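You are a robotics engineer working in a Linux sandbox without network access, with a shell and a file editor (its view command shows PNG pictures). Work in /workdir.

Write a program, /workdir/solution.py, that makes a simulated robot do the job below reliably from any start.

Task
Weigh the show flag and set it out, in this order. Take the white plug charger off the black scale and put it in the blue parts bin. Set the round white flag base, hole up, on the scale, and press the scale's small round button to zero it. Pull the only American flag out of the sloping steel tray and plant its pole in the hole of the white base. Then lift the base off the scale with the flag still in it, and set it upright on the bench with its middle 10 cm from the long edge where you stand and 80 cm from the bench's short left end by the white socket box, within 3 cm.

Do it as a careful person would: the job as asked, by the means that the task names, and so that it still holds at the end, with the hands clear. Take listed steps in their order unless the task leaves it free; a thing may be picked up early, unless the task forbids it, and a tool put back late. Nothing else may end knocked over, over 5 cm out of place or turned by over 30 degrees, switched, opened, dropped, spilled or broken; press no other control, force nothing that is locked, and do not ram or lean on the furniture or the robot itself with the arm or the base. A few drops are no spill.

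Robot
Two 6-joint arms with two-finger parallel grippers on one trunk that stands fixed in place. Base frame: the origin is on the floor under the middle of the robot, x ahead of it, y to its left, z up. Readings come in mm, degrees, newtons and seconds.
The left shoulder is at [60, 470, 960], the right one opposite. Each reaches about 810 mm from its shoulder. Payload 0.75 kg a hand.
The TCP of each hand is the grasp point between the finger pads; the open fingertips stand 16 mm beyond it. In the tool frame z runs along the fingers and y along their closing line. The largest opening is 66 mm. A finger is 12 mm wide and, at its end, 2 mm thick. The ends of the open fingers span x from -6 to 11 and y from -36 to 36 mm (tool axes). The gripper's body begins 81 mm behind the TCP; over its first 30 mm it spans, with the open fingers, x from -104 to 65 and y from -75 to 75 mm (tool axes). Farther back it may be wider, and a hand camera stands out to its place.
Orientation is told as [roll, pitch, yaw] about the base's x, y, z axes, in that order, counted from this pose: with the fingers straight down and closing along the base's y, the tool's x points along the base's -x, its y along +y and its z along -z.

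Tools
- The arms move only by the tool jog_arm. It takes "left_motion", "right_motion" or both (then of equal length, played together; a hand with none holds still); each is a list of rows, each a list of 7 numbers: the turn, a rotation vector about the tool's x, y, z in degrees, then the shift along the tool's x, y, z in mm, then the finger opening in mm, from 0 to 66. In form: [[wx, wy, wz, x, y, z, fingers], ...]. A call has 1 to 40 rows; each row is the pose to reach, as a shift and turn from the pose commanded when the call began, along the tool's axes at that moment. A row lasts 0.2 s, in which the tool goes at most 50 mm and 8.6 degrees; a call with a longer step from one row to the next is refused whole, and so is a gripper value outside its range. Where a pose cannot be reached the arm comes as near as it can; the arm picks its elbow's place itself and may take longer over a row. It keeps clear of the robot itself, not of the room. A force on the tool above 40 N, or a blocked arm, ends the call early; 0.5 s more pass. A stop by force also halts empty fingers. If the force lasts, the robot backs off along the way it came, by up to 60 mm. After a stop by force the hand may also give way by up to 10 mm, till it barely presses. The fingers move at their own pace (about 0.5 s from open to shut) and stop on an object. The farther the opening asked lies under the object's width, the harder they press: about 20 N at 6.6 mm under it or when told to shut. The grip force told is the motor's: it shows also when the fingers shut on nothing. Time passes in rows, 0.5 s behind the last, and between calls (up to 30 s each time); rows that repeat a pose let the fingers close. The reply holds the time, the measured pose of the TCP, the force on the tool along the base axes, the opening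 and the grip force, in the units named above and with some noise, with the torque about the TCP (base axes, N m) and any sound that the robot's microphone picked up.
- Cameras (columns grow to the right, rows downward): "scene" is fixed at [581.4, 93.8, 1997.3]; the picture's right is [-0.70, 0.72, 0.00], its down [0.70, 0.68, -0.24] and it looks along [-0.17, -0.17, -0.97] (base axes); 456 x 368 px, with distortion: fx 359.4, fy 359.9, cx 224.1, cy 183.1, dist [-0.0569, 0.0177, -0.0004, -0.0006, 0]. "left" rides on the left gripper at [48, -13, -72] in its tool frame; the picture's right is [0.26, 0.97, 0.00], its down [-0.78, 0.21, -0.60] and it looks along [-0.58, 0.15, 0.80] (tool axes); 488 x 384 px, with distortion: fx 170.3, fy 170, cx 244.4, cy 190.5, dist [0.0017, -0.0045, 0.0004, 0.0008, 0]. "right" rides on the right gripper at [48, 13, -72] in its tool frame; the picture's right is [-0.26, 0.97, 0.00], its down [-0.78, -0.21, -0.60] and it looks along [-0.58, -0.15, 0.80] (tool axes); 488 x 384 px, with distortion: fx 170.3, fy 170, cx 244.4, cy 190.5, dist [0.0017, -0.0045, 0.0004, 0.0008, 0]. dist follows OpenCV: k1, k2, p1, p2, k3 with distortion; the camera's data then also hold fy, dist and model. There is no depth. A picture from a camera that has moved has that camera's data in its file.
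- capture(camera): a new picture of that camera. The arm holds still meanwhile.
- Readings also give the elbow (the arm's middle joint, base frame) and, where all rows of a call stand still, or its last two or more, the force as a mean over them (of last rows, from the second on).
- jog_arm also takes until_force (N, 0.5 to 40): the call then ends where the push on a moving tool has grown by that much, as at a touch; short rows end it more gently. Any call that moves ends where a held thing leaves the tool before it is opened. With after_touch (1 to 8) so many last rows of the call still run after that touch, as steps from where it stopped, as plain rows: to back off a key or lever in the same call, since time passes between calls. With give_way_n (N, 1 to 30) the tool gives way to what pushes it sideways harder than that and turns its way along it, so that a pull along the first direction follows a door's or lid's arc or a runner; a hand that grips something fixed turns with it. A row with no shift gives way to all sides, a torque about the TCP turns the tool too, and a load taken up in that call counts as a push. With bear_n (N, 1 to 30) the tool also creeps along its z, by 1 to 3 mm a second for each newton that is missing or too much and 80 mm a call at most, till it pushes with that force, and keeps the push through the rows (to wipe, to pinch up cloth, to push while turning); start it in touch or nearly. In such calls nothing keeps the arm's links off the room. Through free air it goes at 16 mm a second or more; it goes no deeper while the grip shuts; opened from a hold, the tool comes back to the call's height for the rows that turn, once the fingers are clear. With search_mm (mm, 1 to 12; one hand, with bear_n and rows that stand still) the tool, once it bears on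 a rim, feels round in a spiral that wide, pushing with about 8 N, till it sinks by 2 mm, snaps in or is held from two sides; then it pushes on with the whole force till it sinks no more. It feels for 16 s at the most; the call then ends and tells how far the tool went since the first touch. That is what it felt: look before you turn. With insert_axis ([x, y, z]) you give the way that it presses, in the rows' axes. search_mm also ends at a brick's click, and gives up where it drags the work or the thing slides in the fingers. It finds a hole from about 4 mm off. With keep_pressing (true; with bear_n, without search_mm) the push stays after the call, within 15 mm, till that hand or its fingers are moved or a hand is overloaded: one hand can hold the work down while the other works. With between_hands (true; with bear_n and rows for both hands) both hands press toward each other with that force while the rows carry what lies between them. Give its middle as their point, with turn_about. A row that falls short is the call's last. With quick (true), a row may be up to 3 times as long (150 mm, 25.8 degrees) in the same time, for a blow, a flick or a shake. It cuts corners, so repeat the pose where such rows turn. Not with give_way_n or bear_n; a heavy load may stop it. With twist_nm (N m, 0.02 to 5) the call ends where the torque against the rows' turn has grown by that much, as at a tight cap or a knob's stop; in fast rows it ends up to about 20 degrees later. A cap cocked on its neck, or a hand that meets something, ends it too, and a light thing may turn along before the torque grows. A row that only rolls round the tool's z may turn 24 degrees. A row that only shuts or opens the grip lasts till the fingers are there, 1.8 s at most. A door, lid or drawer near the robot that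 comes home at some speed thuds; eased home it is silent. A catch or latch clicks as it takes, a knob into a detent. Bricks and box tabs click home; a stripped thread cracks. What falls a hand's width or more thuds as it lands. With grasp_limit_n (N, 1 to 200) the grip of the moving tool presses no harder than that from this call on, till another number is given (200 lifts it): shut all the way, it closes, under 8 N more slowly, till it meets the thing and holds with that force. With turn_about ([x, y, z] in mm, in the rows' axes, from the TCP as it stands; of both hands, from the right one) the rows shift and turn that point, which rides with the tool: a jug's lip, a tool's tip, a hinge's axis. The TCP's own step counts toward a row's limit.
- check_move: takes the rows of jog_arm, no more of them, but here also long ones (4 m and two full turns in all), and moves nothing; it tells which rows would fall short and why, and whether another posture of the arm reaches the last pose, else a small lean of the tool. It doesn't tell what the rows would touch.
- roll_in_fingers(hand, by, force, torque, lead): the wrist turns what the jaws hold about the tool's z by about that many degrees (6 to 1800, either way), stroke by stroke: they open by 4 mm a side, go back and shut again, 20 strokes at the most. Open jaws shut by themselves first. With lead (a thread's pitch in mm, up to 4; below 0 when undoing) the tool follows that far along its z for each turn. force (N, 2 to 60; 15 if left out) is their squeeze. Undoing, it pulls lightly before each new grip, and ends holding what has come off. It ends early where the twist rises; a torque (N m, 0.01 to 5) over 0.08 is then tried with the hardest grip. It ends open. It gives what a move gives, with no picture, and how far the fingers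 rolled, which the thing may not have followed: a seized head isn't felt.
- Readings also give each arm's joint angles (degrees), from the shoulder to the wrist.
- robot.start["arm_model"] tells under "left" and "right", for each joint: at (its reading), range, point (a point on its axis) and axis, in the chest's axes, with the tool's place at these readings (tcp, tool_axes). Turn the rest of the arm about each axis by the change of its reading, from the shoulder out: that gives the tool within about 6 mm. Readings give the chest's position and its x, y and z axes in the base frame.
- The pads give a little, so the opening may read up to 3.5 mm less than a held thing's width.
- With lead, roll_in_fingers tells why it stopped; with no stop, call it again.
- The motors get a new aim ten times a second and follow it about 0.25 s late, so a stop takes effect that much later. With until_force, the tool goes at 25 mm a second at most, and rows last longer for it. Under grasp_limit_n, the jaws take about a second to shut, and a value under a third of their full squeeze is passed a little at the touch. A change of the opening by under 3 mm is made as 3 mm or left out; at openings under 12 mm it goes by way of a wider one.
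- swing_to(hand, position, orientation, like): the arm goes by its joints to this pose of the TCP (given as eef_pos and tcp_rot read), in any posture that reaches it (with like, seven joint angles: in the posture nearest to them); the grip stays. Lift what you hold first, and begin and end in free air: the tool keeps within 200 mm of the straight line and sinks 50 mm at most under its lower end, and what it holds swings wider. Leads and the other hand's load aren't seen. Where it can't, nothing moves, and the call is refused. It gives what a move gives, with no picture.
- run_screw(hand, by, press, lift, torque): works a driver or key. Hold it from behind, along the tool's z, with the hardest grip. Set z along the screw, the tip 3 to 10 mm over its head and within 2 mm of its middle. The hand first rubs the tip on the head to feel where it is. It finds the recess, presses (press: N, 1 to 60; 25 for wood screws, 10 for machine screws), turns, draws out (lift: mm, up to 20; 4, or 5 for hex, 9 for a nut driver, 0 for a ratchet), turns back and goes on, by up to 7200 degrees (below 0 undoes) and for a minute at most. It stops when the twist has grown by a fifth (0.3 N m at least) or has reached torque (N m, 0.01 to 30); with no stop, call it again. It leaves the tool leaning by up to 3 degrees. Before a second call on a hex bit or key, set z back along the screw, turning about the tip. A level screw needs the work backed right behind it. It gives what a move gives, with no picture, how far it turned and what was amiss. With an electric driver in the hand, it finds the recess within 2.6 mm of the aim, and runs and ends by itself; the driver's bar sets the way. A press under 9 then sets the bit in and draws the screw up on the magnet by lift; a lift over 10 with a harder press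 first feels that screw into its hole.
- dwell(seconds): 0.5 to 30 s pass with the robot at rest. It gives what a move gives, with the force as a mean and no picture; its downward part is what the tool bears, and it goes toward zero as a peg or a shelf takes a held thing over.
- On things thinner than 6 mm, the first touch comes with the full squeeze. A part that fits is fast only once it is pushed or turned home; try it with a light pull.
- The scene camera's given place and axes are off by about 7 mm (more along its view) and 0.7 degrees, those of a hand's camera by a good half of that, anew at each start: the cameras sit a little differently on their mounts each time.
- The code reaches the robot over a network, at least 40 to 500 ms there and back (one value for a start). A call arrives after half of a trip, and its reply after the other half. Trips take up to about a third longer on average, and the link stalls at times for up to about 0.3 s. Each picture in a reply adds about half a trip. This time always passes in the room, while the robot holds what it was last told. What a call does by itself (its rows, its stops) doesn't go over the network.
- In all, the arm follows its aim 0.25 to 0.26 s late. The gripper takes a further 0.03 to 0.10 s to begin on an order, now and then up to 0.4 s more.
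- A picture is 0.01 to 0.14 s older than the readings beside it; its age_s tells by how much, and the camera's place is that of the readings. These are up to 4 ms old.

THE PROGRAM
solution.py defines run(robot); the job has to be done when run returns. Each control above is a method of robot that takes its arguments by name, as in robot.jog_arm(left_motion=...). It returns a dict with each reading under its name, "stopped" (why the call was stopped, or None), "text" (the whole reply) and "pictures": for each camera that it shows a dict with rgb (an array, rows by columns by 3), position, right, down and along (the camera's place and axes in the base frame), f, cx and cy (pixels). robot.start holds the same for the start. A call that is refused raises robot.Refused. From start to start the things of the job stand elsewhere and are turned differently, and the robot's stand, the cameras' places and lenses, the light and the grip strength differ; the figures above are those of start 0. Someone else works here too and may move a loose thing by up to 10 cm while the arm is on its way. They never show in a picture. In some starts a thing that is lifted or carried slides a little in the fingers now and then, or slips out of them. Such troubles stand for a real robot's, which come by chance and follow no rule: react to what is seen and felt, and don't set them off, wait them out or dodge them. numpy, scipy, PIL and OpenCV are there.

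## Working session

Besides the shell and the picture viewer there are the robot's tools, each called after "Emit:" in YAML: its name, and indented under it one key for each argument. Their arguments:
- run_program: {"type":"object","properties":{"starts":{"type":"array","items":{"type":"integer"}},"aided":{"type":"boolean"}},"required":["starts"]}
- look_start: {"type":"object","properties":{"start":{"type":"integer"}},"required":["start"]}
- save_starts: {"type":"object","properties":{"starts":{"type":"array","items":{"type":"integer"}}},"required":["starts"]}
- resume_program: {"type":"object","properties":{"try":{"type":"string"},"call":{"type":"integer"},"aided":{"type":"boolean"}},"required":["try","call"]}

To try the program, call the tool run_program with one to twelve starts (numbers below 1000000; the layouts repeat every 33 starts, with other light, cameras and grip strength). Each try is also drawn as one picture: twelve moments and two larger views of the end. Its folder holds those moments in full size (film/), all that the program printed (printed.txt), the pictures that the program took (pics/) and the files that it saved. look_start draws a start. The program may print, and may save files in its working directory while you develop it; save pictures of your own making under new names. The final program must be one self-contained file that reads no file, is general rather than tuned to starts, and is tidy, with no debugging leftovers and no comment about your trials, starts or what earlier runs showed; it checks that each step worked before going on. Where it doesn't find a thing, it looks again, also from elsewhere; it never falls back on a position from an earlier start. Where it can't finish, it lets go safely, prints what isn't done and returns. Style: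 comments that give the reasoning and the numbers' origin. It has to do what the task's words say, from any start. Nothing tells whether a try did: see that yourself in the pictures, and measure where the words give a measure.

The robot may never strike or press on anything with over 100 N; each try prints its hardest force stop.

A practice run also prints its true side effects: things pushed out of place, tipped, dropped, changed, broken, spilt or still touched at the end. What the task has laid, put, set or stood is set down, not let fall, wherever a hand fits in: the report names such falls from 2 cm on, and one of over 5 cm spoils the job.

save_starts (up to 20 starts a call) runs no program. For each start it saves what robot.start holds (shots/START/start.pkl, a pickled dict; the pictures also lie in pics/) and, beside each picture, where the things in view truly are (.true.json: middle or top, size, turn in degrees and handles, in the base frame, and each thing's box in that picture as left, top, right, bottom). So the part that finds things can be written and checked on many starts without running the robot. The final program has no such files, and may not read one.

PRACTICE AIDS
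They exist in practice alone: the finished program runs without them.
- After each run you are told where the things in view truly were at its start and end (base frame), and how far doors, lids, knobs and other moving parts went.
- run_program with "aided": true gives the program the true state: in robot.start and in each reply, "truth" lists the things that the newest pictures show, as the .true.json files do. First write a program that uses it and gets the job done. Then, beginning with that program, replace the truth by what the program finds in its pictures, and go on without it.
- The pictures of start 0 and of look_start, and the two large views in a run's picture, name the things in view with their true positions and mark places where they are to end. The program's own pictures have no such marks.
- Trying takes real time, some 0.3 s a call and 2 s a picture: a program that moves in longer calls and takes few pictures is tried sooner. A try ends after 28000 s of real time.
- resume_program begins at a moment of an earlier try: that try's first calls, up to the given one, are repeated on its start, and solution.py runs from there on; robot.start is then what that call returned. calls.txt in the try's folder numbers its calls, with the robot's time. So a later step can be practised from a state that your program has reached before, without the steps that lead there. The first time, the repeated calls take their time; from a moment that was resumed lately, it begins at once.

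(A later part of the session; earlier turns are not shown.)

```bash
cd /workdir && cat src/70_cell.py src/80_move.py
```

```text
# ---------------------------------------------------------------------------------------------
# The robot in its room: safe moves and looks
# ---------------------------------------------------------------------------------------------

# The share of an outline that lies on edges is 0.6 to 0.9 for the thing itself, and for chance
# clutter mostly under 0.3.
GOOD_FIT, POOR_FIT = 0.5, 0.3


def combos(*axes):
    """All combinations of the values on these axes, as one flat array per axis."""
    return [values.ravel() for values in np.meshgrid(*axes, indexing="ij")]


def cheapest(costs):
    """The index of the least cost in an array of any shape."""
    return np.unravel_index(np.argmin(costs), np.shape(costs))


def pointing(target, azimuth, tilt, distance, roll=0.0):
    """Tool poses that point at a target, which the hand's camera then sees just clear of the fingers."""
    distance = np.asarray(distance, float)
    return shift(target) @ aim(azimuth, tilt, roll) @ shift(np.stack([0 * distance - 8, 0 * distance, -distance], -1))


class Cell:
    """Both arms, and what is known of the things around them."""

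    def __init__(self, robot):
        self.link = Link(robot)
        self.arms = {side: Arm(side, self.link) for side in SIDES}
        self.bench = None
        self.things = {}                                # name: pose, of what stands free
        self.held = {side: {} for side in SIDES}        # name: pose in the tool's axes
        self.lost = set()                               # things whose noted pose is only a guess
        self.setbacks = 0                               # in the present step
        self.rng = np.random.default_rng(0)

    def varied(self, costs):
        """After a setback chance has a say in each choice, so that a plan that failed is not just repeated."""
        return costs + self.rng.uniform(0, 0.5 * self.setbacks, np.shape(costs))

    def space(self, side, without=(), gap=None, planning=False):
        """The obstacles for an arm; when planning ahead, without its load and the other arm."""
        boxes = furniture_boxes(self.bench)
        for name, pose in self.things.items():
            if name not in without:
                boxes += thing_boxes(name, pose)
        if "scale" not in self.things:
            # Until the things are found, the tray's place is rough too, and the flag stands in it.
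            boxes += [box(self.bench, (-40, 400), (-1000, -150), (0, 70)),
                      box(self.bench @ TRAY, (-125, 25), (-110, 25), (0, 260))]
        gap = self.arms[side].width if gap is None else gap
        if planning:
            return Space(side, gap, boxes)
        other = self.arms[OTHER[side]]
        return Space(side, gap, boxes, arm_balls(other.side, other.joints, other.width, self.load(other.side)),
                     self.load(side))

    def load(self, side, names=THING_BALLS):
        return np.vstack([NO_BALLS] + [moved_balls(pose, THING_BALLS[name])
                                       for name, pose in self.held[side].items() if name in names])

    def holder(self, name):
        return next((side for side in SIDES if name in self.held[side]), None)

    def attach(self, side, names):
        for name in names:
            self.held[side][name] = inverse(self.arms[side].pose) @ self.things.pop(name)

    def detach(self, side):
        """Notes that a hand has let go. The charger or the base then stands level on the bench or the scale."""
        poses, self.held[side] = {name: self.arms[side].pose @ pose for name, pose in self.held[side].items()}, {}
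        landing = np.eye(4)
        for name in {"charger", "base"} & set(poses):
            pose = poses[name]
            floor = BENCH_TOP + SCALE_HEIGHT * self.on_scale(pos(pose))
            landing = shift([*pos(pose)[:2], floor]) @ turn("z", bearing(pose[:3, 0])) @ inverse(pose)
        self.things.update({name: landing @ pose for name, pose in poses.items()})

    # Moves

    def travel(self, side, pose, margin=22.0, speed=FAST):
        """Takes a hand to a pose by any free way."""
        arm = self.arms[side]
        start, goal = np.clip(arm.joints, JOINT_LOW, JOINT_HIGH), joints_for(side, pose)
        for room in (margin, 0.7 * margin, 0.4 * margin):
            legs = joint_path(self.space(side), start, goal, room)
            if legs:
                for leg in legs:
                    arm.follow(leg, speed if room == margin else GENTLE)
                return
        raise Setback(f"the {side} arm finds no free way to {pos(pose).round()}")

    def carry(self, side, pose):
        """The same with what it holds kept upright, and as low as the things in the way allow."""
        arm = self.arms[side]
        lean = np.degrees(np.cross(arm.pose[:3, :3] @ pose[2, :3], UP))
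        if np.linalg.norm(lean) > 3:
            arm.glide(shift(pos(arm.pose)) @ swivel(lean) @ shift(-pos(arm.pose)) @ arm.pose)
        start = tool_at(side, np.clip(arm.joints, JOINT_LOW + 0.3, JOINT_HIGH - 0.3))
        for headroom, margin in ((10, 14), (70, 14), (70, 7), (200, 7)):
            legs = upright_path(self.space(side), start, pose, margin, max(start[2, 3], pose[2, 3]) + headroom)
            if legs:
                for leg in legs:
                    arm.follow(leg, GENTLE)
                return
        raise Setback(f"the {side} arm finds no way to carry its load to {pos(pose).round()}")

    def park(self, side):
        """Folds an arm up above its shoulder, turned a little outward, away from the other's work."""
        joints = np.array([10 if side == "left" else -10, -38, 95, 0, 100, 0])
        if np.abs(self.arms[side].joints - joints).max() > 6:
            self.travel(side, tool_at(side, joints), margin=35)

    # Looks

    def view(self, camera):
        view = self.link.view(camera)
        for side in SIDES:
            view.hide_balls(moved_balls(self.arms[side].pose, self.load(side, ("charger", "base"))), 3)
        if camera == "scene" and "cloth" in self.things:
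            view.hide_balls(moved_balls(self.things["cloth"], THING_BALLS["cloth"]))
        return view

    def eye(self, side):
        return apply(self.arms[side].pose, [CAMERA_BALL[side][:3]])[0]

    def viewpoints(self, side, target, distance, tilts, size, unlike, reserved):
        """Poses with a free sight of a place, the best first, and their costs.

        They lie at about that distance and, if there is room, in other directions than the eyes given.
        They also keep clear of the reserved balls, where the other arm is going to be.
        """
        azimuth, tilt, far, roll = combos(np.arange(-180, 180, 15), tilts, distance * np.array([1, 1.3, 1.7, 2.2, 3]),
                                          [0, -60, 60, 180])
        poses = pointing(target, azimuth, tilt, far, roll)
        eyes = apply(poses, [CAMERA_BALL[side][:3]])[:, 0]
        space = self.space(side)
        space.balls = np.vstack([space.balls, reserved - [0, 0, 0, 10]])
        cost = self.varied(space.strain(poses, 25) + 2 * np.log(far / distance) + np.abs(roll) / 300)
        for eye in unlike:
            cost += 6 * (unit((eyes - target)[:, :2]) @ unit((eye - target)[:2])) ** 2
        return ((poses[k], cost[k]) for k in np.argsort(cost)[:np.isfinite(cost).sum()]
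                if space.in_sight(eyes[k], target, size))

    def go_look(self, sides, target, distance=110.0, tilts=(0, 15, 30, 45), size=60.0, unlike=(), reserved=NO_BALLS):
        """Points whichever of these hands gets the best view at a place, and tells which."""
        best = [(*first, side) for side in sides
                if (first := next(self.viewpoints(side, target, distance, tilts, size, unlike, reserved), None))]
        if not best:
            raise Setback(f"no hand can get a look at {np.round(target)}")
        pose, _, side = min(best, key=lambda option: option[1])
        self.travel(side, pose, 25)
        return side

    def look_at(self, *arguments, **options):
        return self.view(self.go_look(*arguments, **options))

    def survey_poses(self, side, count):
        """Poses that look at the bench's front strip, with the wrist bent in many different ways."""
        tries, rng = 4000, self.rng
        spots = apply(self.bench, rng.uniform([60, -860, 0], [380, -400, 0], (tries, 3)))
        distance = rng.uniform(130, 380, tries)
        poses = pointing(spots, bearing(spots - SHOULDER[side]) + rng.uniform(-70, 70, tries),
                         rng.uniform(-15, 50, tries), distance, rng.uniform(-150, 150, tries))
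        joints = joints_for(side, poses)
        free = self.space(side, planning=True).clearance(joints) > 55
        free &= ((joints > [-80, -35, 48, -110, 25, -150]) & (joints < [80, 70, 145, 110, 115, 150])).all(1)
        if free.sum() < count:
            raise Setback(f"the {side} hand has too few places to look from")
        poses, joints, worth = poses[free], joints[free], distance[free] ** -0.7
        spread = joints / [25, 30, 50, 45, 30, 70]
        chosen = [int(np.argmax(worth))]
        while len(chosen) < count:
            chosen.append(int(np.argmax(cdist(spread, spread[chosen]).min(1) * worth)))
        tour, here = [], self.arms[side].joints
        while chosen:
            chosen.sort(key=lambda k: -np.linalg.norm((joints[k] - here) * JOINT_LEVER))
            tour.append(chosen.pop())
            here = joints[tour[-1]]
        return poses[tour]

    # Keeping track of the things

    def on_scale(self, point):
        return "scale" in self.things and (np.abs(apply(inverse(self.things["scale"]), [point])[0, :2]) < [108, 84]).all()

    def relocate(self, name, pose):
        """Notes a thing's new pose; what stands on the scale or in the base has gone with it."""
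        old = self.things.get(name, pose)
        if name == "base":
            pose = shift(pos(pose) - pos(old)) @ old        # it is round: pictures don't tell its heading
        riders = [rider for rider, place in self.things.items() if rider in THING_BALLS and (
            name == "scale" and self.on_scale(pos(place)) or name == "base" and np.linalg.norm(pos(place) - pos(old)) < 15)]
        self.things.update({rider: pose @ inverse(old) @ self.things[rider] for rider in riders})
        self.things[name] = pose
        self.lost.discard(name)

    def search(self, name, views, middle, reach):
        """Looks for a thing near a place, on the bench or on the scale; tells whether it was found."""
        look, area = APPEARANCES[name], middle[:2, None] + np.outer(np.broadcast_to(reach, 2), [-1, 1])
        floors = (0.0, SCALE_HEIGHT) if name in THING_BALLS else (0.0,)
        fits = [fit_outline(look, views, pose) for floor in floors
                for pose in likely_poses(look, views, area, BENCH_TOP + floor)
                if len(floors) == 1 or self.on_scale(pos(pose)) == (floor > 0)]
        fits = [(pose, share) for pose, share in fits if share >= GOOD_FIT]
        if fits:
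            self.relocate(name, max(fits, key=lambda fit: fit[1])[0])
        return bool(fits)

    def refit(self, name, views):
        """Tells whether the views show a thing where it was last known, and if so refines its pose."""
        pose, share = fit_outline(APPEARANCES[name], views, self.things[name])
        if share >= GOOD_FIT:
            self.relocate(name, pose)
        return share >= GOOD_FIT

    def is_missing(self, name, view):
        return fit_outline(APPEARANCES[name], [view], self.things[name])[1] < POOR_FIT

    def watch(self):
        """Someone may move things at any time: looks for those that the scene camera misses at their place."""
        scene = self.view("scene")
        for name in APPEARANCES:
            if name in self.things and (name in self.lost or self.is_missing(name, scene)):
                self.look_for(name)

    def look_for(self, name):
        """Finds a thing within 130 mm of where it was last known, with new looks from changing directions."""
        sides = [side for side in SIDES if not self.held[side]]
        self.lost.add(name)
        print('   look_for', name)  # DEV
        views = []
        for distance in (110, 110, 200, 300):
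            views.append(self.look_at(sides, pos(self.things[name]), distance, size=90, unlike=[v.eye for v in views]))
            if self.refit(name, views[-1:]) or len(views) > 1 and self.search(name, views, pos(self.things[name]), 130):
                return
        raise Setback(f"the {name} is not to be seen")

    def make_sure(self, side, name):
        """With a hand poised at a thing, tells the small move that its pose needs; a setback if it is a large one."""
        arm, planned = self.arms[side], self.things[name]
        poised, own, scene = arm.pose, self.view(side), self.view("scene")
        if self.is_missing(name, scene) or not (self.refit(name, [own]) or self.refit(name, [scene])):
            self.look_for(name)         # glare or the hand itself may only have hidden it
        change = inverse(planned) @ self.things[name]
        if np.linalg.norm(pos(change)) > 10 or np.linalg.norm(turn_of(change)) > 10:
            raise Setback(f"the {name} has been moved")
        if not self.held[OTHER[side]]:
            self.park(OTHER[side])
        if np.linalg.norm(pos(arm.pose) - pos(poised)) > 5:
            self.travel(side, poised)
        return self.things[name] @ inverse(planned)


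# ---------------------------------------------------------------------------------------------
# Picking things up and setting them down
# ---------------------------------------------------------------------------------------------

HOVER = 55.0                # how far before a grip the hand stops for a last look
EMPTY = 0.7                 # shut fingers read 0 on nothing, and 1.5 mm or more on the flag's pole
HEADINGS = turn("z", np.arange(0, 360, 5))


@dataclass
class Handling:
    """The ways to pick a thing up."""

    names: tuple            # the thing, and what comes along with it
    grips: np.ndarray       # tool poses in its own axes
    guises: np.ndarray      # poses, in its own axes, that the fingers may take it to have
    penalties: np.ndarray   # what each guise costs
    width: float            # between the fingers
    release: float          # the opening that lets it go
    round: bool             # whether any heading is as good as another


def charger_handling():
    """Across its body, from either end; if need be a little off its middle or askew."""
    azimuth, tilt, roll = combos([0, 180], [0, 12, 24, 35, 45, 55], [0, 180])
    askew, along = combos([0, -10, 10, -20, 20], [0, -6, 6])
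    return Handling(("charger",), backed(raised(aim(azimuth, tilt, roll), 14), 4),
                    shift(np.outer(along, [1, 0, 0])) @ turn("z", askew), (askew / 10) ** 2 + abs(along) / 30,
                    CHARGER_WIDTH, 46, False)


def base_handling(with_flag):
    """By its hub, as the disc is wider than the hand opens. Past a flag the hand has to lean far."""
    tilts = np.array([58, 63] if with_flag else [15, 30, 42, 52, 60])
    return Handling(("base", "pole", "cloth") if with_flag else ("base",), backed(raised(aim(0 * tilts, tilts), 24), 8),
                    HEADINGS, np.zeros(len(HEADINGS)), 22, 56, True)


@dataclass
class Destination:
    """Where a thing may be set down."""

    poses: np.ndarray
    costs: np.ndarray
    lift: float             # from how high it is lowered
    final: bool = True


class Mover(Cell):
    """Plans and carries out transfers, by way of a free spot on the bench where no one arm can do it."""

    def site_strain(self, side, way, poses, lift, taking):
        """The strain, for each pose of a thing and each grip, of taking it up or setting it down."""
        space = self.space(side, way.names[:2] if taking else way.names, WIDE if taking else way.release, True)
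        tools = poses[..., None, :, :] @ way.grips
        strain = space.line_strain(tools, lift * UP)
        if taking or way.round:
            free = np.isfinite(strain)
            strain[free] = np.maximum(strain[free], space.approach_strain(tools[free], HOVER))
        return strain

    def setting_costs(self, side, way, destination):
        return self.site_strain(side, way, destination.poses, destination.lift, False) + destination.costs[:, None]

    def crowding(self, poses, names):
        """How near things at each of these poses come to others on the bench: about 1 where they touch."""
        balls = moved_balls(poses, np.vstack([THING_BALLS[name] for name in names]))
        room = self.space("left", names, planning=True).gaps(balls.reshape(-1, 4))[1:].min(0)
        return np.exp(-room.reshape(balls.shape[:-1]).min(-1) / 20)

    def free_spots(self, names):
        """Spots on the bench's front strip with room for a thing and the fingers round it."""
        x, y = combos(np.arange(55, 340, 35), np.arange(-930, -350, 35))
        spots = apply(self.bench, np.c_[x, y, 0 * x])
        return spots[self.space("left", names, planning=True).gaps(np.c_[spots + 30 * UP, 0 * x])[1:].min(0) > 55]

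    def stopovers(self, way, destination):
        """Free spots on the bench, each at the cost of going on from there with the better arm."""
        spots = self.free_spots(way.names)
        spots = spots[np.argsort(np.linalg.norm(spots[:, :2] - [450, 0], axis=1))[:24]]     # both arms reach there
        poses = shift(spots)[:, None] @ HEADINGS[::1 if way.round else 3]
        onward = np.min([(self.site_strain(side, way, poses, 30, True)
                          + self.setting_costs(side, way, destination).min(0)).min(-1) for side in SIDES], 0)
        if way.round:
            onward[:] = onward.min(1, keepdims=True, initial=np.inf)
        useful = np.isfinite(onward)
        return Destination(poses[useful], onward[useful] + 1, 30, final=False)

    def plan_transfer(self, way, destination):
        """The arm, the grip (as a handling with only that one) and the destination for a thing's next move."""
        guises = self.things[way.names[0]] @ way.guises
        taking = np.array([(self.site_strain(side, way, guises, 30, True) + way.penalties[:, None]).min(0)
                           for side in SIDES])
        best = (np.inf,)
        for direct in (True, False):
            place = destination if direct else self.stopovers(way, destination)
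            costs = self.varied(taking + [self.setting_costs(side, way, place).min(0, initial=np.inf) for side in SIDES])
            if costs.min() < best[0]:
                side, grip = cheapest(costs)
                best = costs.min(), SIDES[side], replace(way, grips=way.grips[[grip]]), place
            if best[0] < 6:     # no way with a stopover costs less
                break
        if len(best) == 1:
            raise Setback(f"no arm can move the {way.names[0]} from where it is")
        return best[1:]

    def take(self, side, way):
        """Grips a thing, in the one way given, and lifts it a little."""
        arm, name = self.arms[side], way.names[0]
        self.park(OTHER[side])
        arm.fingers(WIDE)
        guises = self.things[name] @ way.guises
        costs = self.site_strain(side, way, guises, 30, True)[:, 0] + way.penalties
        tool = guises[np.argmin(self.varied(costs))] @ way.grips[0]
        self.travel(side, backed(tool, HOVER))
        tool = self.make_sure(side, name) @ tool
        arm.settle(backed(tool, 25), 2)
        arm.settle(tool, 2)
        arm.fingers(0)
        if not -6 < arm.width - way.width < 8:
            raise Setback(f"the fingers shut to {arm.width:.0f} mm, not on the {name}")
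        self.attach(side, way.names)
        arm.glide(raised(arm.pose, 30))

    def set_down(self, side, way, destination, support=None):
        """Carries what a hand holds to the best place of a destination, lowers it and lets go."""
        arm, name = self.arms[side], way.names[0]
        way = replace(way, grips=inverse(self.held[side][name])[None])
        costs = self.setting_costs(side, way, destination)[:, 0]
        if not np.isfinite(costs).any():
            raise Setback(f"the {side} arm cannot set the {name} down there")
        tools = destination.poses @ way.grips[0]
        costs += np.linalg.norm(turn_of(inverse(arm.pose) @ tools), axis=1) / 200
        tool = tools[np.argmin(self.varied(costs))]
        (self.carry if way.round else self.travel)(side, raised(tool, destination.lift))
        if support:
            tool = self.make_sure(side, support) @ tool
        arm.settle(raised(tool, 12), 2)
        if abs(arm.width - way.width) > 8:
            raise Setback(f"the {name} is no longer between the fingers")
        arm.glide(raised(tool, -1.5))       # the soft arm then rests it with a newton or two
        arm.fingers(way.release)
        self.detach(side)
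        arm.glide(backed(tool, HOVER) if way.round else raised(tool, destination.lift))

    def bring(self, way, destination, support=None):
        """Moves a thing to a destination, from where it stands or from the hand that holds it."""
        name = way.names[0]
        while True:
            side, place = self.holder(name), destination
            if side is None:
                side, chosen, place = self.plan_transfer(way, destination)
                self.take(side, chosen)
            else:
                chosen = replace(way, grips=inverse(self.held[side][name])[None])
                if not np.isfinite(self.setting_costs(side, chosen, place)).any():
                    place = self.stopovers(way, destination)
            self.set_down(side, way, place, support if place.final else None)
            if place.final:
                return side
            self.park(side)

    def recover(self):
        """After a setback: notes what has left the fingers, and draws empty hands clear."""
        for side, arm in self.arms.items():
            held = self.held[side]
            if held and arm.width < (EMPTY if len(held) == 2 else 9):
                self.detach(side)
                self.lost.update(held)
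            if not self.held[side] and self.bench is not None:
                arm.fingers(max(arm.gap, min(arm.width + 20, WIDE)))
                ways = [backed(arm.pose, HOVER), raised(arm.pose, HOVER), raised(backed(arm.pose, 35), 35)]
                room = [self.space(side).clearance(joints_for(side, blend(arm.pose, way, [0, .3, .6, 1]))) for way in ways]
                best = int(np.argmax([along[1:].sum() for along in room]))
                if room[best][0] < min(15, room[best][-1]):
                    arm.glide(ways[best])
```

```bash
cd /workdir && cat src/20_world.py src/30_view.py
```

```text
# ---------------------------------------------------------------------------------------------
# Shapes: the robot as balls, the room as boxes. Sizes were measured in the hand cameras' pictures.
# ---------------------------------------------------------------------------------------------

BENCH_TOP = 790.0
BENCH_SIZE = np.array([750.0, 1370.0])      # between the outer sides of its white edging
GOAL = np.array([100.0, -800.0, 0.0])       # the task's measures, from the bench's near left corner
TRAY = shift([206, -1100, 184]) @ turn("x", 13)     # from that corner: the socket in the tray's face

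# A thing's own axes start in the middle of its underside, with z up.
SCALE_HEIGHT = 18.0
PAN, BUTTON, DISPLAY = np.array([[18, 0, 18.0], [-86.5, -56, 21], [-86, 0, 18]])
HUB_HEIGHT, HOLE_WIDTH, HOLE_DEPTH = 32.0, 6.0, 25.0
CHARGER_WIDTH = 36.0        # its prongs show poorly, so room is left for them at both ends of its x
# The flag's axes start at the pole's foot, with z along the pole and the cloth toward x.
POLE_LENGTH, POLE_WIDTH, SOCKET_DEPTH, CLOTH_START = 278.0, 4.6, 28.0, 148.0

# Each ball is x, y, z and radius in tool axes. A finger's y counts outward from its pad.
FINGER_BALLS = np.array([
    [-1, 1, 12, 4], [5, 1, 12, 4], [-1, 2, 0, 5], [7, 2, 0, 5], [-3, 4, -14, 6], [11, 4, -14, 6],
    [-4, 5, -28, 7], [15, 5, -28, 7], [-5, 7, -43, 8], [19, 7, -43, 8], [-6, 8, -58, 10],
    [24, 8, -58, 10], [5, 10, -72, 16.0]])
HAND_BALLS = np.array([
    [-8, -52, -102, 26], [-8, -18, -104, 28], [-8, 18, -104, 28], [-8, 52, -102, 26],     # rails
    [-4, 0, -138, 32], [0, 0, -170, 32], [30, 0, -96, 18],                                # wrist
    [-50, 0, -124, 22], [-84, -9, -110, 25], [-84, 9, -110, 25.0]])                       # top block
CAMERA_BALL = {"left": [53, -13, -80, 15], "right": [53, 13, -80, 15]}
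# Along the forearm from the wrist, and along the upper arm from the elbow: share of the way, radius.
FOREARM_BALLS = np.array([[0, 36], [.11, 34], [.22, 34], [.33, 34], [.45, 28], [.56, 28], [.67, 28],
                          [.8, 42], [1, 52]])
UPPER_ARM_BALLS = np.array([[.2, 45], [.4, 45], [.6, 45], [.8, 50], [1, 55]])
NO_BALLS = np.zeros((0, 4))


def ball_row(first, last, radius, count):
    return np.c_[np.linspace(first, last, count), np.full(count, float(radius))]


def moved_balls(pose, balls):
    centres = apply(pose, balls[:, :3])
    return np.concatenate([centres, np.broadcast_to(balls[:, 3:], centres.shape[:-1] + (1,))], -1)


def arm_balls(side, joints, gap, load=NO_BALLS):
    """The balls of an arm, and of what it holds (load, in tool axes), at these joint angles."""
    elbow, wrist, tool = links(side, joints)
    finger = FINGER_BALLS + [0, gap / 2, 0, 0]
    parts = [moved_balls(tool, np.vstack([finger, finger * [1, -1, 1, 1], HAND_BALLS,
                                          CAMERA_BALL[side], load]))]
    for first, last, balls in ((wrist, elbow, FOREARM_BALLS), (elbow, SHOULDER[side], UPPER_ARM_BALLS)):
        centres = first[..., None, :] + balls[:, :1] * (last - first)[..., None, :]
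        parts.append(np.concatenate([centres, np.broadcast_to(balls[:, 1:], centres.shape[:-1] + (1,))], -1))
    return np.concatenate(parts, -2)


def box(pose, x, y, z, rounding=0.0, soft=False):
    """A box that spans the ranges x, y and z of a pose's axes, with rounded edges.

    A soft one never counts as nearer than 10 mm: it is avoided, but brushed if there is no other way.
    """
    low, high = np.array([x, y, z], float).T
    halves = np.maximum((high - low) / 2 - rounding, 0)
    return inverse(pose @ shift((low + high) / 2)), halves, rounding, 10 if soft else -np.inf


def furniture_boxes(bench):
    """The bench with the tray bolted to it, and the space taken by what stands about on it."""
    tray = bench @ TRAY
    tip = tray @ shift([-146, 151, 0])
    slab = (-50, 4)                             # 45 thick, and some room for error in its place
    return [
        box(bench, (0, 750), (-1370, 0), (-300, 0)),
        box(bench, (-25, 310), (-1600, -1020), (0, 110)),               # the tray's legs
        box(tray, (-237, 86), (-420, 60), slab, 5),                     # its face
        box(tip @ turn("z", -17), (0, 222), (-90, 5), slab, 5),         # its pointed upper end
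        box(tip @ turn("z", 25.5), (-100, 0), (-70, 5), slab, 5),
        box(tray, (-237, -150), (40, 112), slab, 5),
        box(tray, (78, 88), (-420, 36), (0, 22)),                       # its far lip
        box(tray, (-36, 12), (-300, -88), (0, 72)),                     # the pins stuck in it
        box(bench, (395, 750), (-1370, 0), (0, 45)),                    # the back row of things
        box(bench, (405, 465), (-720, -630), (0, 105)),                 # ... with a block of needles
        box(bench, (-20, 520), (-175, 100), (0, 290)),                  # bottle, socket box, other flag
        box(bench, (-5, 155), (-350, -190), (-80, 55), 40),             # bowl
        box(bench, (240, 490), (-405, -175), (-80, 70), 40),            # turntable
        box(np.eye(4), (-300, 170), (-700, 700), (600, 835)),           # the robot's own base plate
    ]


def thing_boxes(name, pose):
    if name == "scale":
        return [box(pose, (-110, 110), (-85, 85), (0, SCALE_HEIGHT))]
    if name == "charger":
        return [box(pose, (-22, 22), (-18, 18), (0, 24)), box(pose, (-39, 39), (-12, 12), (9, 15))]
    if name == "base":
        return [box(pose, (-34, 34), (-34, 34), (0, 6)), box(pose, (-12, 12), (-12, 12), (0, HUB_HEIGHT))]
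    if name == "bin":
        return [box(pose, (-75, 75), (-50, -46), (0, 65)), box(pose, (-75, 75), (46, 50), (0, 65)),
                box(pose, (-75, -70), (-50, 50), (0, 65)), box(pose, (70, 75), (-50, 50), (0, 65)),
                box(pose, (-70, 70), (-46, 46), (0, 14))]               # the floor with loose parts
    if name == "pole":
        return [box(pose, (-3, 3), (-3, 3), (0, POLE_LENGTH), 3)]
    return [box(pose, (0, 50), (-12, 12), (CLOTH_START - 10, 255), 10, soft=True),      # the cloth,
            box(pose, (40, 112), (-45, 45), (108, 205), 25, soft=True)]                 # which droops outward


THING_BALLS = {
    "charger": np.array([[x, y, 12, radius] for y in (-6, 6)
                         for x, radius in ((-33, 6), (-11, 13), (0, 13), (11, 13), (33, 6))], float),
    "base": np.array([[30 * np.cos(a), 30 * np.sin(a), 5, 6] for a in np.arange(10) * np.pi / 5]),
    "pole": ball_row([0, 0, 4], [0, 0, POLE_LENGTH], 4, 18),
    "cloth": np.array([[30, 0, 165, 22], [25, 0, 220, 22], [70, 0, 145, 28], [70, 0, 190, 25],
                       [95, 28, 122, 20], [95, -28, 150, 20.0]]),
}


class Space:
    """The obstacles that one arm has to keep clear of, with its finger gap and what it holds."""

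    def __init__(self, side, gap, boxes, balls=NO_BALLS, load=NO_BALLS):
        self.side, self.gap, self.balls, self.load = side, gap, balls, load
        self.frames, self.halves, self.roundings, self.floors = (np.array(part) for part in zip(*boxes))

    def gaps(self, balls):
        """The distances from each box, and from the other arm as a whole, to some balls."""
        outside = np.maximum(np.abs(apply(self.frames, balls[:, :3])) - self.halves[:, None], 0)
        to_boxes = np.sqrt(np.einsum("bnk,bnk->bn", outside, outside)) - self.roundings[:, None]
        to_arm = (cdist(balls[:, :3], self.balls[:, :3]) - self.balls[:, 3]).min(1, initial=1e3)
        return np.vstack([to_boxes, to_arm]) - balls[:, 3]

    def distances(self, joints):
        """For each row of joint angles, the distance to each obstacle; -inf if out of range.

        The line above the shoulder counts as one: with the wrist near it, the arm loses its way.
        """
        rows = np.reshape(joints, (-1, 6))
        result = np.full((len(rows), len(self.frames) + 2), -np.inf)
        usable = np.flatnonzero(in_range(rows))
        result[usable, -1] = wrist_reach(rows[usable]) - 60
        for first in range(0, len(usable), 100):
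            part = usable[first:first + 100]
            apart = self.gaps(arm_balls(self.side, rows[part], self.gap, self.load).reshape(-1, 4))
            result[part, :-1] = np.maximum(apart.reshape(len(apart), len(part), -1).min(2).T, [*self.floors, -np.inf])
        return result.reshape(np.shape(joints)[:-1] + result.shape[1:])

    def in_sight(self, eye, target, size):
        """Whether no obstacle hides a place, leaving aside what lies within its size of it."""
        points = target + np.arange(size, np.linalg.norm(eye - target), 6)[:, None] * unit(eye - target)
        return not len(points) or self.gaps(np.c_[points, np.full(len(points), 4)]).min() > 0

    def clearance(self, joints):
        return self.distances(joints).min(-1)

    def strain(self, poses, least=1.0):
        """How awkward each tool pose is: about 1 for each near obstacle or nearly straight joint.

        It is infinite out of reach, and with less than the least clearance.
        """
        joints = joints_for(self.side, poses)
        apart = self.distances(joints)
        free = apart.min(-1) >= least
        q = np.moveaxis(joints, -1, 0)
        posture = (np.exp((JOINT_LOW[2] - q[2]) / 12) + np.exp((JOINT_LOW[4] - q[4]) / 10)
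                   + (q[3] / 170) ** 4 + (q[5] / 170) ** 4)
        return np.where(free, np.exp(-np.maximum(apart, 0) / 10).sum(-1) + posture, np.inf)

    def line_strain(self, poses, away, least=1.0):
        """The worst strain on the straight ways from the poses to where a shift puts them."""
        strain = self.strain(poses, least)
        away = np.broadcast_to(away, poses.shape[:-2] + (3,))
        for share in (0.15, 0.4, 0.7, 1.0):
            free = np.isfinite(strain)
            strain[free] = np.maximum(strain[free], self.strain(shift(share * away[free]) @ poses[free], least))
        return strain

    def approach_strain(self, poses, distance):
        """The same for coming straight along the fingers."""
        return self.line_strain(poses, -distance * poses[..., :3, 2])


# ---------------------------------------------------------------------------------------------
# Finding a way
# ---------------------------------------------------------------------------------------------

def find_path(first, last, low, high, lever, clearance, margin, rounds=600):
    """Corners of a free way between two states, by two random trees that grow together; or None.

    lever turns each coordinate into mm of travel. The margin tapers off toward an end that itself
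    lies nearer than that to an obstacle.
    """
    rng = np.random.default_rng(0)
    ends = np.array([first, last], float)
    slack = np.minimum(clearance(ends), margin) - 0.5
    if not np.isfinite(slack).all():
        return None

    def distance(a, b):
        return np.linalg.norm((a - b) * lever, axis=-1)

    def reach(a, b):
        """How far one gets from a toward b, and whether that is all the way."""
        states = np.linspace(a, b, int(distance(a, b) / 10) + 2)
        needed = np.minimum(margin, (slack + 0.1 * distance(states[:, None], ends)).min(1))
        blocked = np.flatnonzero(clearance(states) < needed)
        return (states[max(blocked[0] - 2, 0)], False) if len(blocked) else (b, True)

    def grow(tree, target, limit):
        nearest = int(np.argmin(distance(np.array([node for node, _ in tree]), target)))
        node = tree[nearest][0]
        share = min(1.0, limit / max(distance(node, target), 1e-9))
        state, arrived = reach(node, node + share * (target - node))
        if arrived or distance(state, node) > 5:
            tree.append((state, nearest))
        return arrived

    def branch(tree):
        states, index = [], len(tree) - 1
        while index is not None:
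            state, index = tree[index]
            states.append(state)
        return states

    if reach(*ends)[1]:
        return ends
    trees = [(ends[0], None)], [(ends[1], None)]
    for count in range(rounds):
        mine, theirs = trees[count % 2], trees[1 - count % 2]
        spread = (60 + 2 * count) / lever       # search near the straight way first
        between = ends[0] + rng.uniform() * (ends[1] - ends[0])
        size = len(mine)
        grow(mine, np.clip(between + spread * rng.normal(size=len(lever)), low, high), 200)
        if len(mine) > size and grow(theirs, mine[-1][0], np.inf):
            path = branch(trees[0])[::-1] + branch(trees[1])[1:]
            corners, at = [path[0]], 0
            while at < len(path) - 1:           # cut every corner that can be cut
                at = next(k for k in range(len(path) - 1, at, -1) if k == at + 1 or reach(path[at], path[k])[1])
                corners.append(path[at])
            return np.array(corners)
    return None


def joint_path(space, first, last, margin):
    """A free way between two postures as a list of legs (rows of joint angles), or None."""
    corners = find_path(first, last, JOINT_LOW, JOINT_HIGH, JOINT_LEVER, space.clearance, margin)
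    if corners is None:
        return None
    return [np.linspace(a, b, 30) for a, b in zip(corners, corners[1:])]


def upright_path(space, first, last, margin, ceiling):
    """The like between two tool poses, with no turn but about the vertical, and below a ceiling."""
    heading = first.copy()
    heading[:3, 3] = 0
    swing = turn_of(last @ inverse(first))[2]

    def joints(states):
        return joints_for(space.side, shift(states[..., :3]) @ turn("z", states[..., 3]) @ heading)

    low, high = np.array([200, -900, BENCH_TOP, -120]), np.array([850, 900, ceiling, 120])
    corners = find_path(np.r_[pos(first), 0], np.r_[pos(last), swing], low, high, np.array([1, 1, 1, 4.0]),
                        lambda states: space.clearance(joints(states)), margin)
    if corners is None:
        return None
    return [joints(np.linspace(a, b, 60)) for a, b in zip(corners, corners[1:])]


# ---------------------------------------------------------------------------------------------
# Pictures
# ---------------------------------------------------------------------------------------------

def read_joints(reply, side):
    """The six joint angles as the motors tell them; the reading has a dummy in third place."""
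    return np.delete(np.array(reply[side + "_joint angles"], float), 2) * SENSE[side]


def read_pose(reply, side):
    """The tool's pose as the motors tell it."""
    pose = shift(reply[side + "_eef_pos"])
    pose[:3, :3] = Rotation.from_euler("xyz", reply[side + "_tcp_rot"], degrees=True).as_matrix()
    return pose @ aim(0, 0)


class View:
    """One picture with its camera's data, and which of its pixels the robot itself hides."""

    def __init__(self, camera, picture, reply):
        self.camera = camera
        self.rgb = np.asarray(picture["rgb"], np.uint8)
        self.log_rgb = np.log(self.rgb.astype(np.float32) + 8)     # in which the light's level cancels
        self.focal = np.array([picture["f"], picture.get("fy", picture["f"])], float)
        self.centre = np.array([picture["cx"], picture["cy"]], float)
        self.distortion = np.array(picture.get("dist", np.zeros(5)), float)
        self.told_pose = shift(picture["position"])
        self.told_pose[:3, :3] = Rotation.from_matrix(
            np.array([picture["right"], picture["down"], picture["along"]], float).T).as_matrix()
        self.pose = self.told_pose
        self.joints = read_joints(reply, camera) if camera in SIDES else None
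        self.free_depth = np.full(self.rgb.shape[:2], np.inf, np.float32)
        for side in SIDES:
            if side == camera:
                self._hide_fingers(read_pose(reply, side), reply[side + "_finger_gap"])
            else:
                self.hide_balls(arm_balls(side, read_joints(reply, side), reply[side + "_finger_gap"]))

    @property
    def eye(self):
        return pos(self.pose)

    def hide_balls(self, balls, margin=6):
        pixels, depths = self.project(balls[:, :3])
        for k in np.argsort(-depths):
            if depths[k] > 2 * balls[k, 3] and np.isfinite(pixels[k]).all():
                radius = self.focal[0] * (balls[k, 3] + margin) / depths[k]
                cv2.circle(self.free_depth, pixels[k].astype(int).tolist(), int(radius) + 1, float(depths[k]), -1)

    def _hide_fingers(self, tool, gap):
        # Each row: z, the span in x and the thickness of a finger, with 3 mm for the camera's error.
        sections = ((19, (-8, 12), 5), (-52, (-16, 34), 20))
        for sense in (-1, 1):
            corners = [[x, sense * (gap / 2 + y), z] for z, xs, thick in sections for x in xs for y in (-2, thick)]
            seen = apply(inverse(self.pose) @ tool, corners)
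            outline = self.centre + self.focal * seen[:, :2] / np.maximum(seen[:, 2:], 1)
            cv2.fillConvexPoly(self.free_depth, cv2.convexHull(outline.astype(np.int32)), 0.0)

    def project(self, points):
        """Pixels and depths of points; NaN pixels for what is behind or far beside the camera."""
        seen = (np.asarray(points, float) - self.eye) @ self.pose[:3, :3]
        depth = seen[..., 2]
        x, y = (seen[..., k] / np.maximum(depth, 1e-3) for k in (0, 1))
        r2 = np.where((depth > 5) & (x * x + y * y < 4), x * x + y * y, np.nan)
        k1, k2, p1, p2, k3 = self.distortion
        radial = 1 + r2 * (k1 + r2 * (k2 + r2 * k3))
        bent = np.stack([x * radial + 2 * p1 * x * y + p2 * (r2 + 2 * x * x),
                         y * radial + p1 * (r2 + 2 * y * y) + 2 * p2 * x * y], -1)
        return self.centre + self.focal * bent, depth

    def sample(self, image, pixels, outside=np.nan):
        """The image's values at pixels (a two-dimensional array of them)."""
        places = np.nan_to_num(pixels, nan=-9).astype(np.float32)
        return cv2.remap(image, places, None, cv2.INTER_LINEAR, borderValue=(outside,) * 4)

    def sees(self, points):
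        """Which points lie in the picture and are not hidden by the robot."""
        pixels, depth = self.project(points)
        column, row = np.moveaxis(np.nan_to_num(pixels, nan=-9).round().astype(int), -1, 0)
        height, width = self.free_depth.shape
        inside = (column > 1) & (column < width - 2) & (row > 1) & (row < height - 2)
        return inside & (depth < self.free_depth[row * inside, column * inside])

    def look_up(self, points):
        """The log colours at a two-dimensional array of points; NaN where they are not seen."""
        colours = self.sample(self.log_rgb, self.project(points)[0])
        colours[~self.sees(points)] = np.nan
        return colours

    def bearings(self, points):
        """Unit vectors toward points, in the camera's own axes."""
        return unit((points - self.eye) @ self.pose[:3, :3])


def level_grid(x, y, z, step):
    """The points of a level rectangle; looked up in a view they give a picture as from above."""
    xs, ys = np.meshgrid(np.arange(x[0], x[1], step), np.arange(y[0], y[1], step), indexing="ij")
    return np.stack([xs, ys, np.full_like(xs, z)], -1)


def lightness(log_rgb):
    return log_rgb.mean(-1)


def brightness(log_rgb):
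    """Unlike lightness, it leaves a blurred edge where it is."""
    return np.exp(log_rgb).mean(-1) / 90


def blueness(log_rgb):
    return log_rgb[..., 2] - log_rgb[..., 0]


def yellowness(log_rgb):
    """High for the flag's wooden pole, but not for its red stripes."""
    return log_rgb[..., 1] - log_rgb[..., 2]


def find_bench(views, play):
    """The pose of the bench's near left corner, or None; play is how far the views may be off.

    Its sides show as a step from the brown top to white edging and, but for the near side where
    the frame may show, on to blue floor. The bench stands square to the robot.
    """
    step = 2.5
    grid = level_grid((150, 1350), (-1300, 1150), BENCH_TOP, step)
    colours = np.array([view.look_up(grid) for view in views])
    light, blue = lightness(colours), blueness(colours)
    sides = []
    for axis, inward in ((1, 1), (1, -1), (2, -1), (2, 1)):         # near, far, left, right
        def inside(image, distance):
            return np.roll(image, -inward * round(distance / step), axis)
        edging = np.minimum(inside(light, 2.5) - inside(light, 10), inside(light, 2.5) - inside(light, -5) + 0.3)
        floor = inside(blue, -5) - inside(blue, 10)
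        brown = np.abs(inside(blue, 10) - inside(blue, 30)) + np.abs(inside(light, 10) - inside(light, 30)) < 0.25
        line = np.nan_to_num(np.clip(edging / 0.4, 0, 1) + np.clip(floor / 0.5 - 0.2, 0, 1)) * brown
        sides.append(np.cumsum(line.max(0), 2 - axis) * step)
    deep, long = np.round(BENCH_SIZE / step).astype(int)
    i, j = np.meshgrid(np.arange(grid.shape[0] - deep), np.arange(long, grid.shape[1]), indexing="ij")
    near = sides[0][i, j] - sides[0][i, j - long * 2 // 3]          # the tray hides the rest
    far = sides[1][i + deep, j] - sides[1][i + deep, j - long]
    left = sides[2][i + deep, j] - sides[2][i, j]
    right = sides[3][i + deep, j - long] - sides[3][i + deep * 2 // 5, j - long]
    # The near and left sides set the corner; their opposites need to fit only within the play.
    size = 2 * round(play / step) + 1
    far, right = (0.6 * maximum_filter(side, size) + 0.1 * side for side in (far, right))
    best = np.unravel_index(np.argmax(near + far + left + right), i.shape)
    if min(near[best] + far[best], left[best] + right[best]) < 100:
        return None
    return shift(grid[i[best], j[best]])
```

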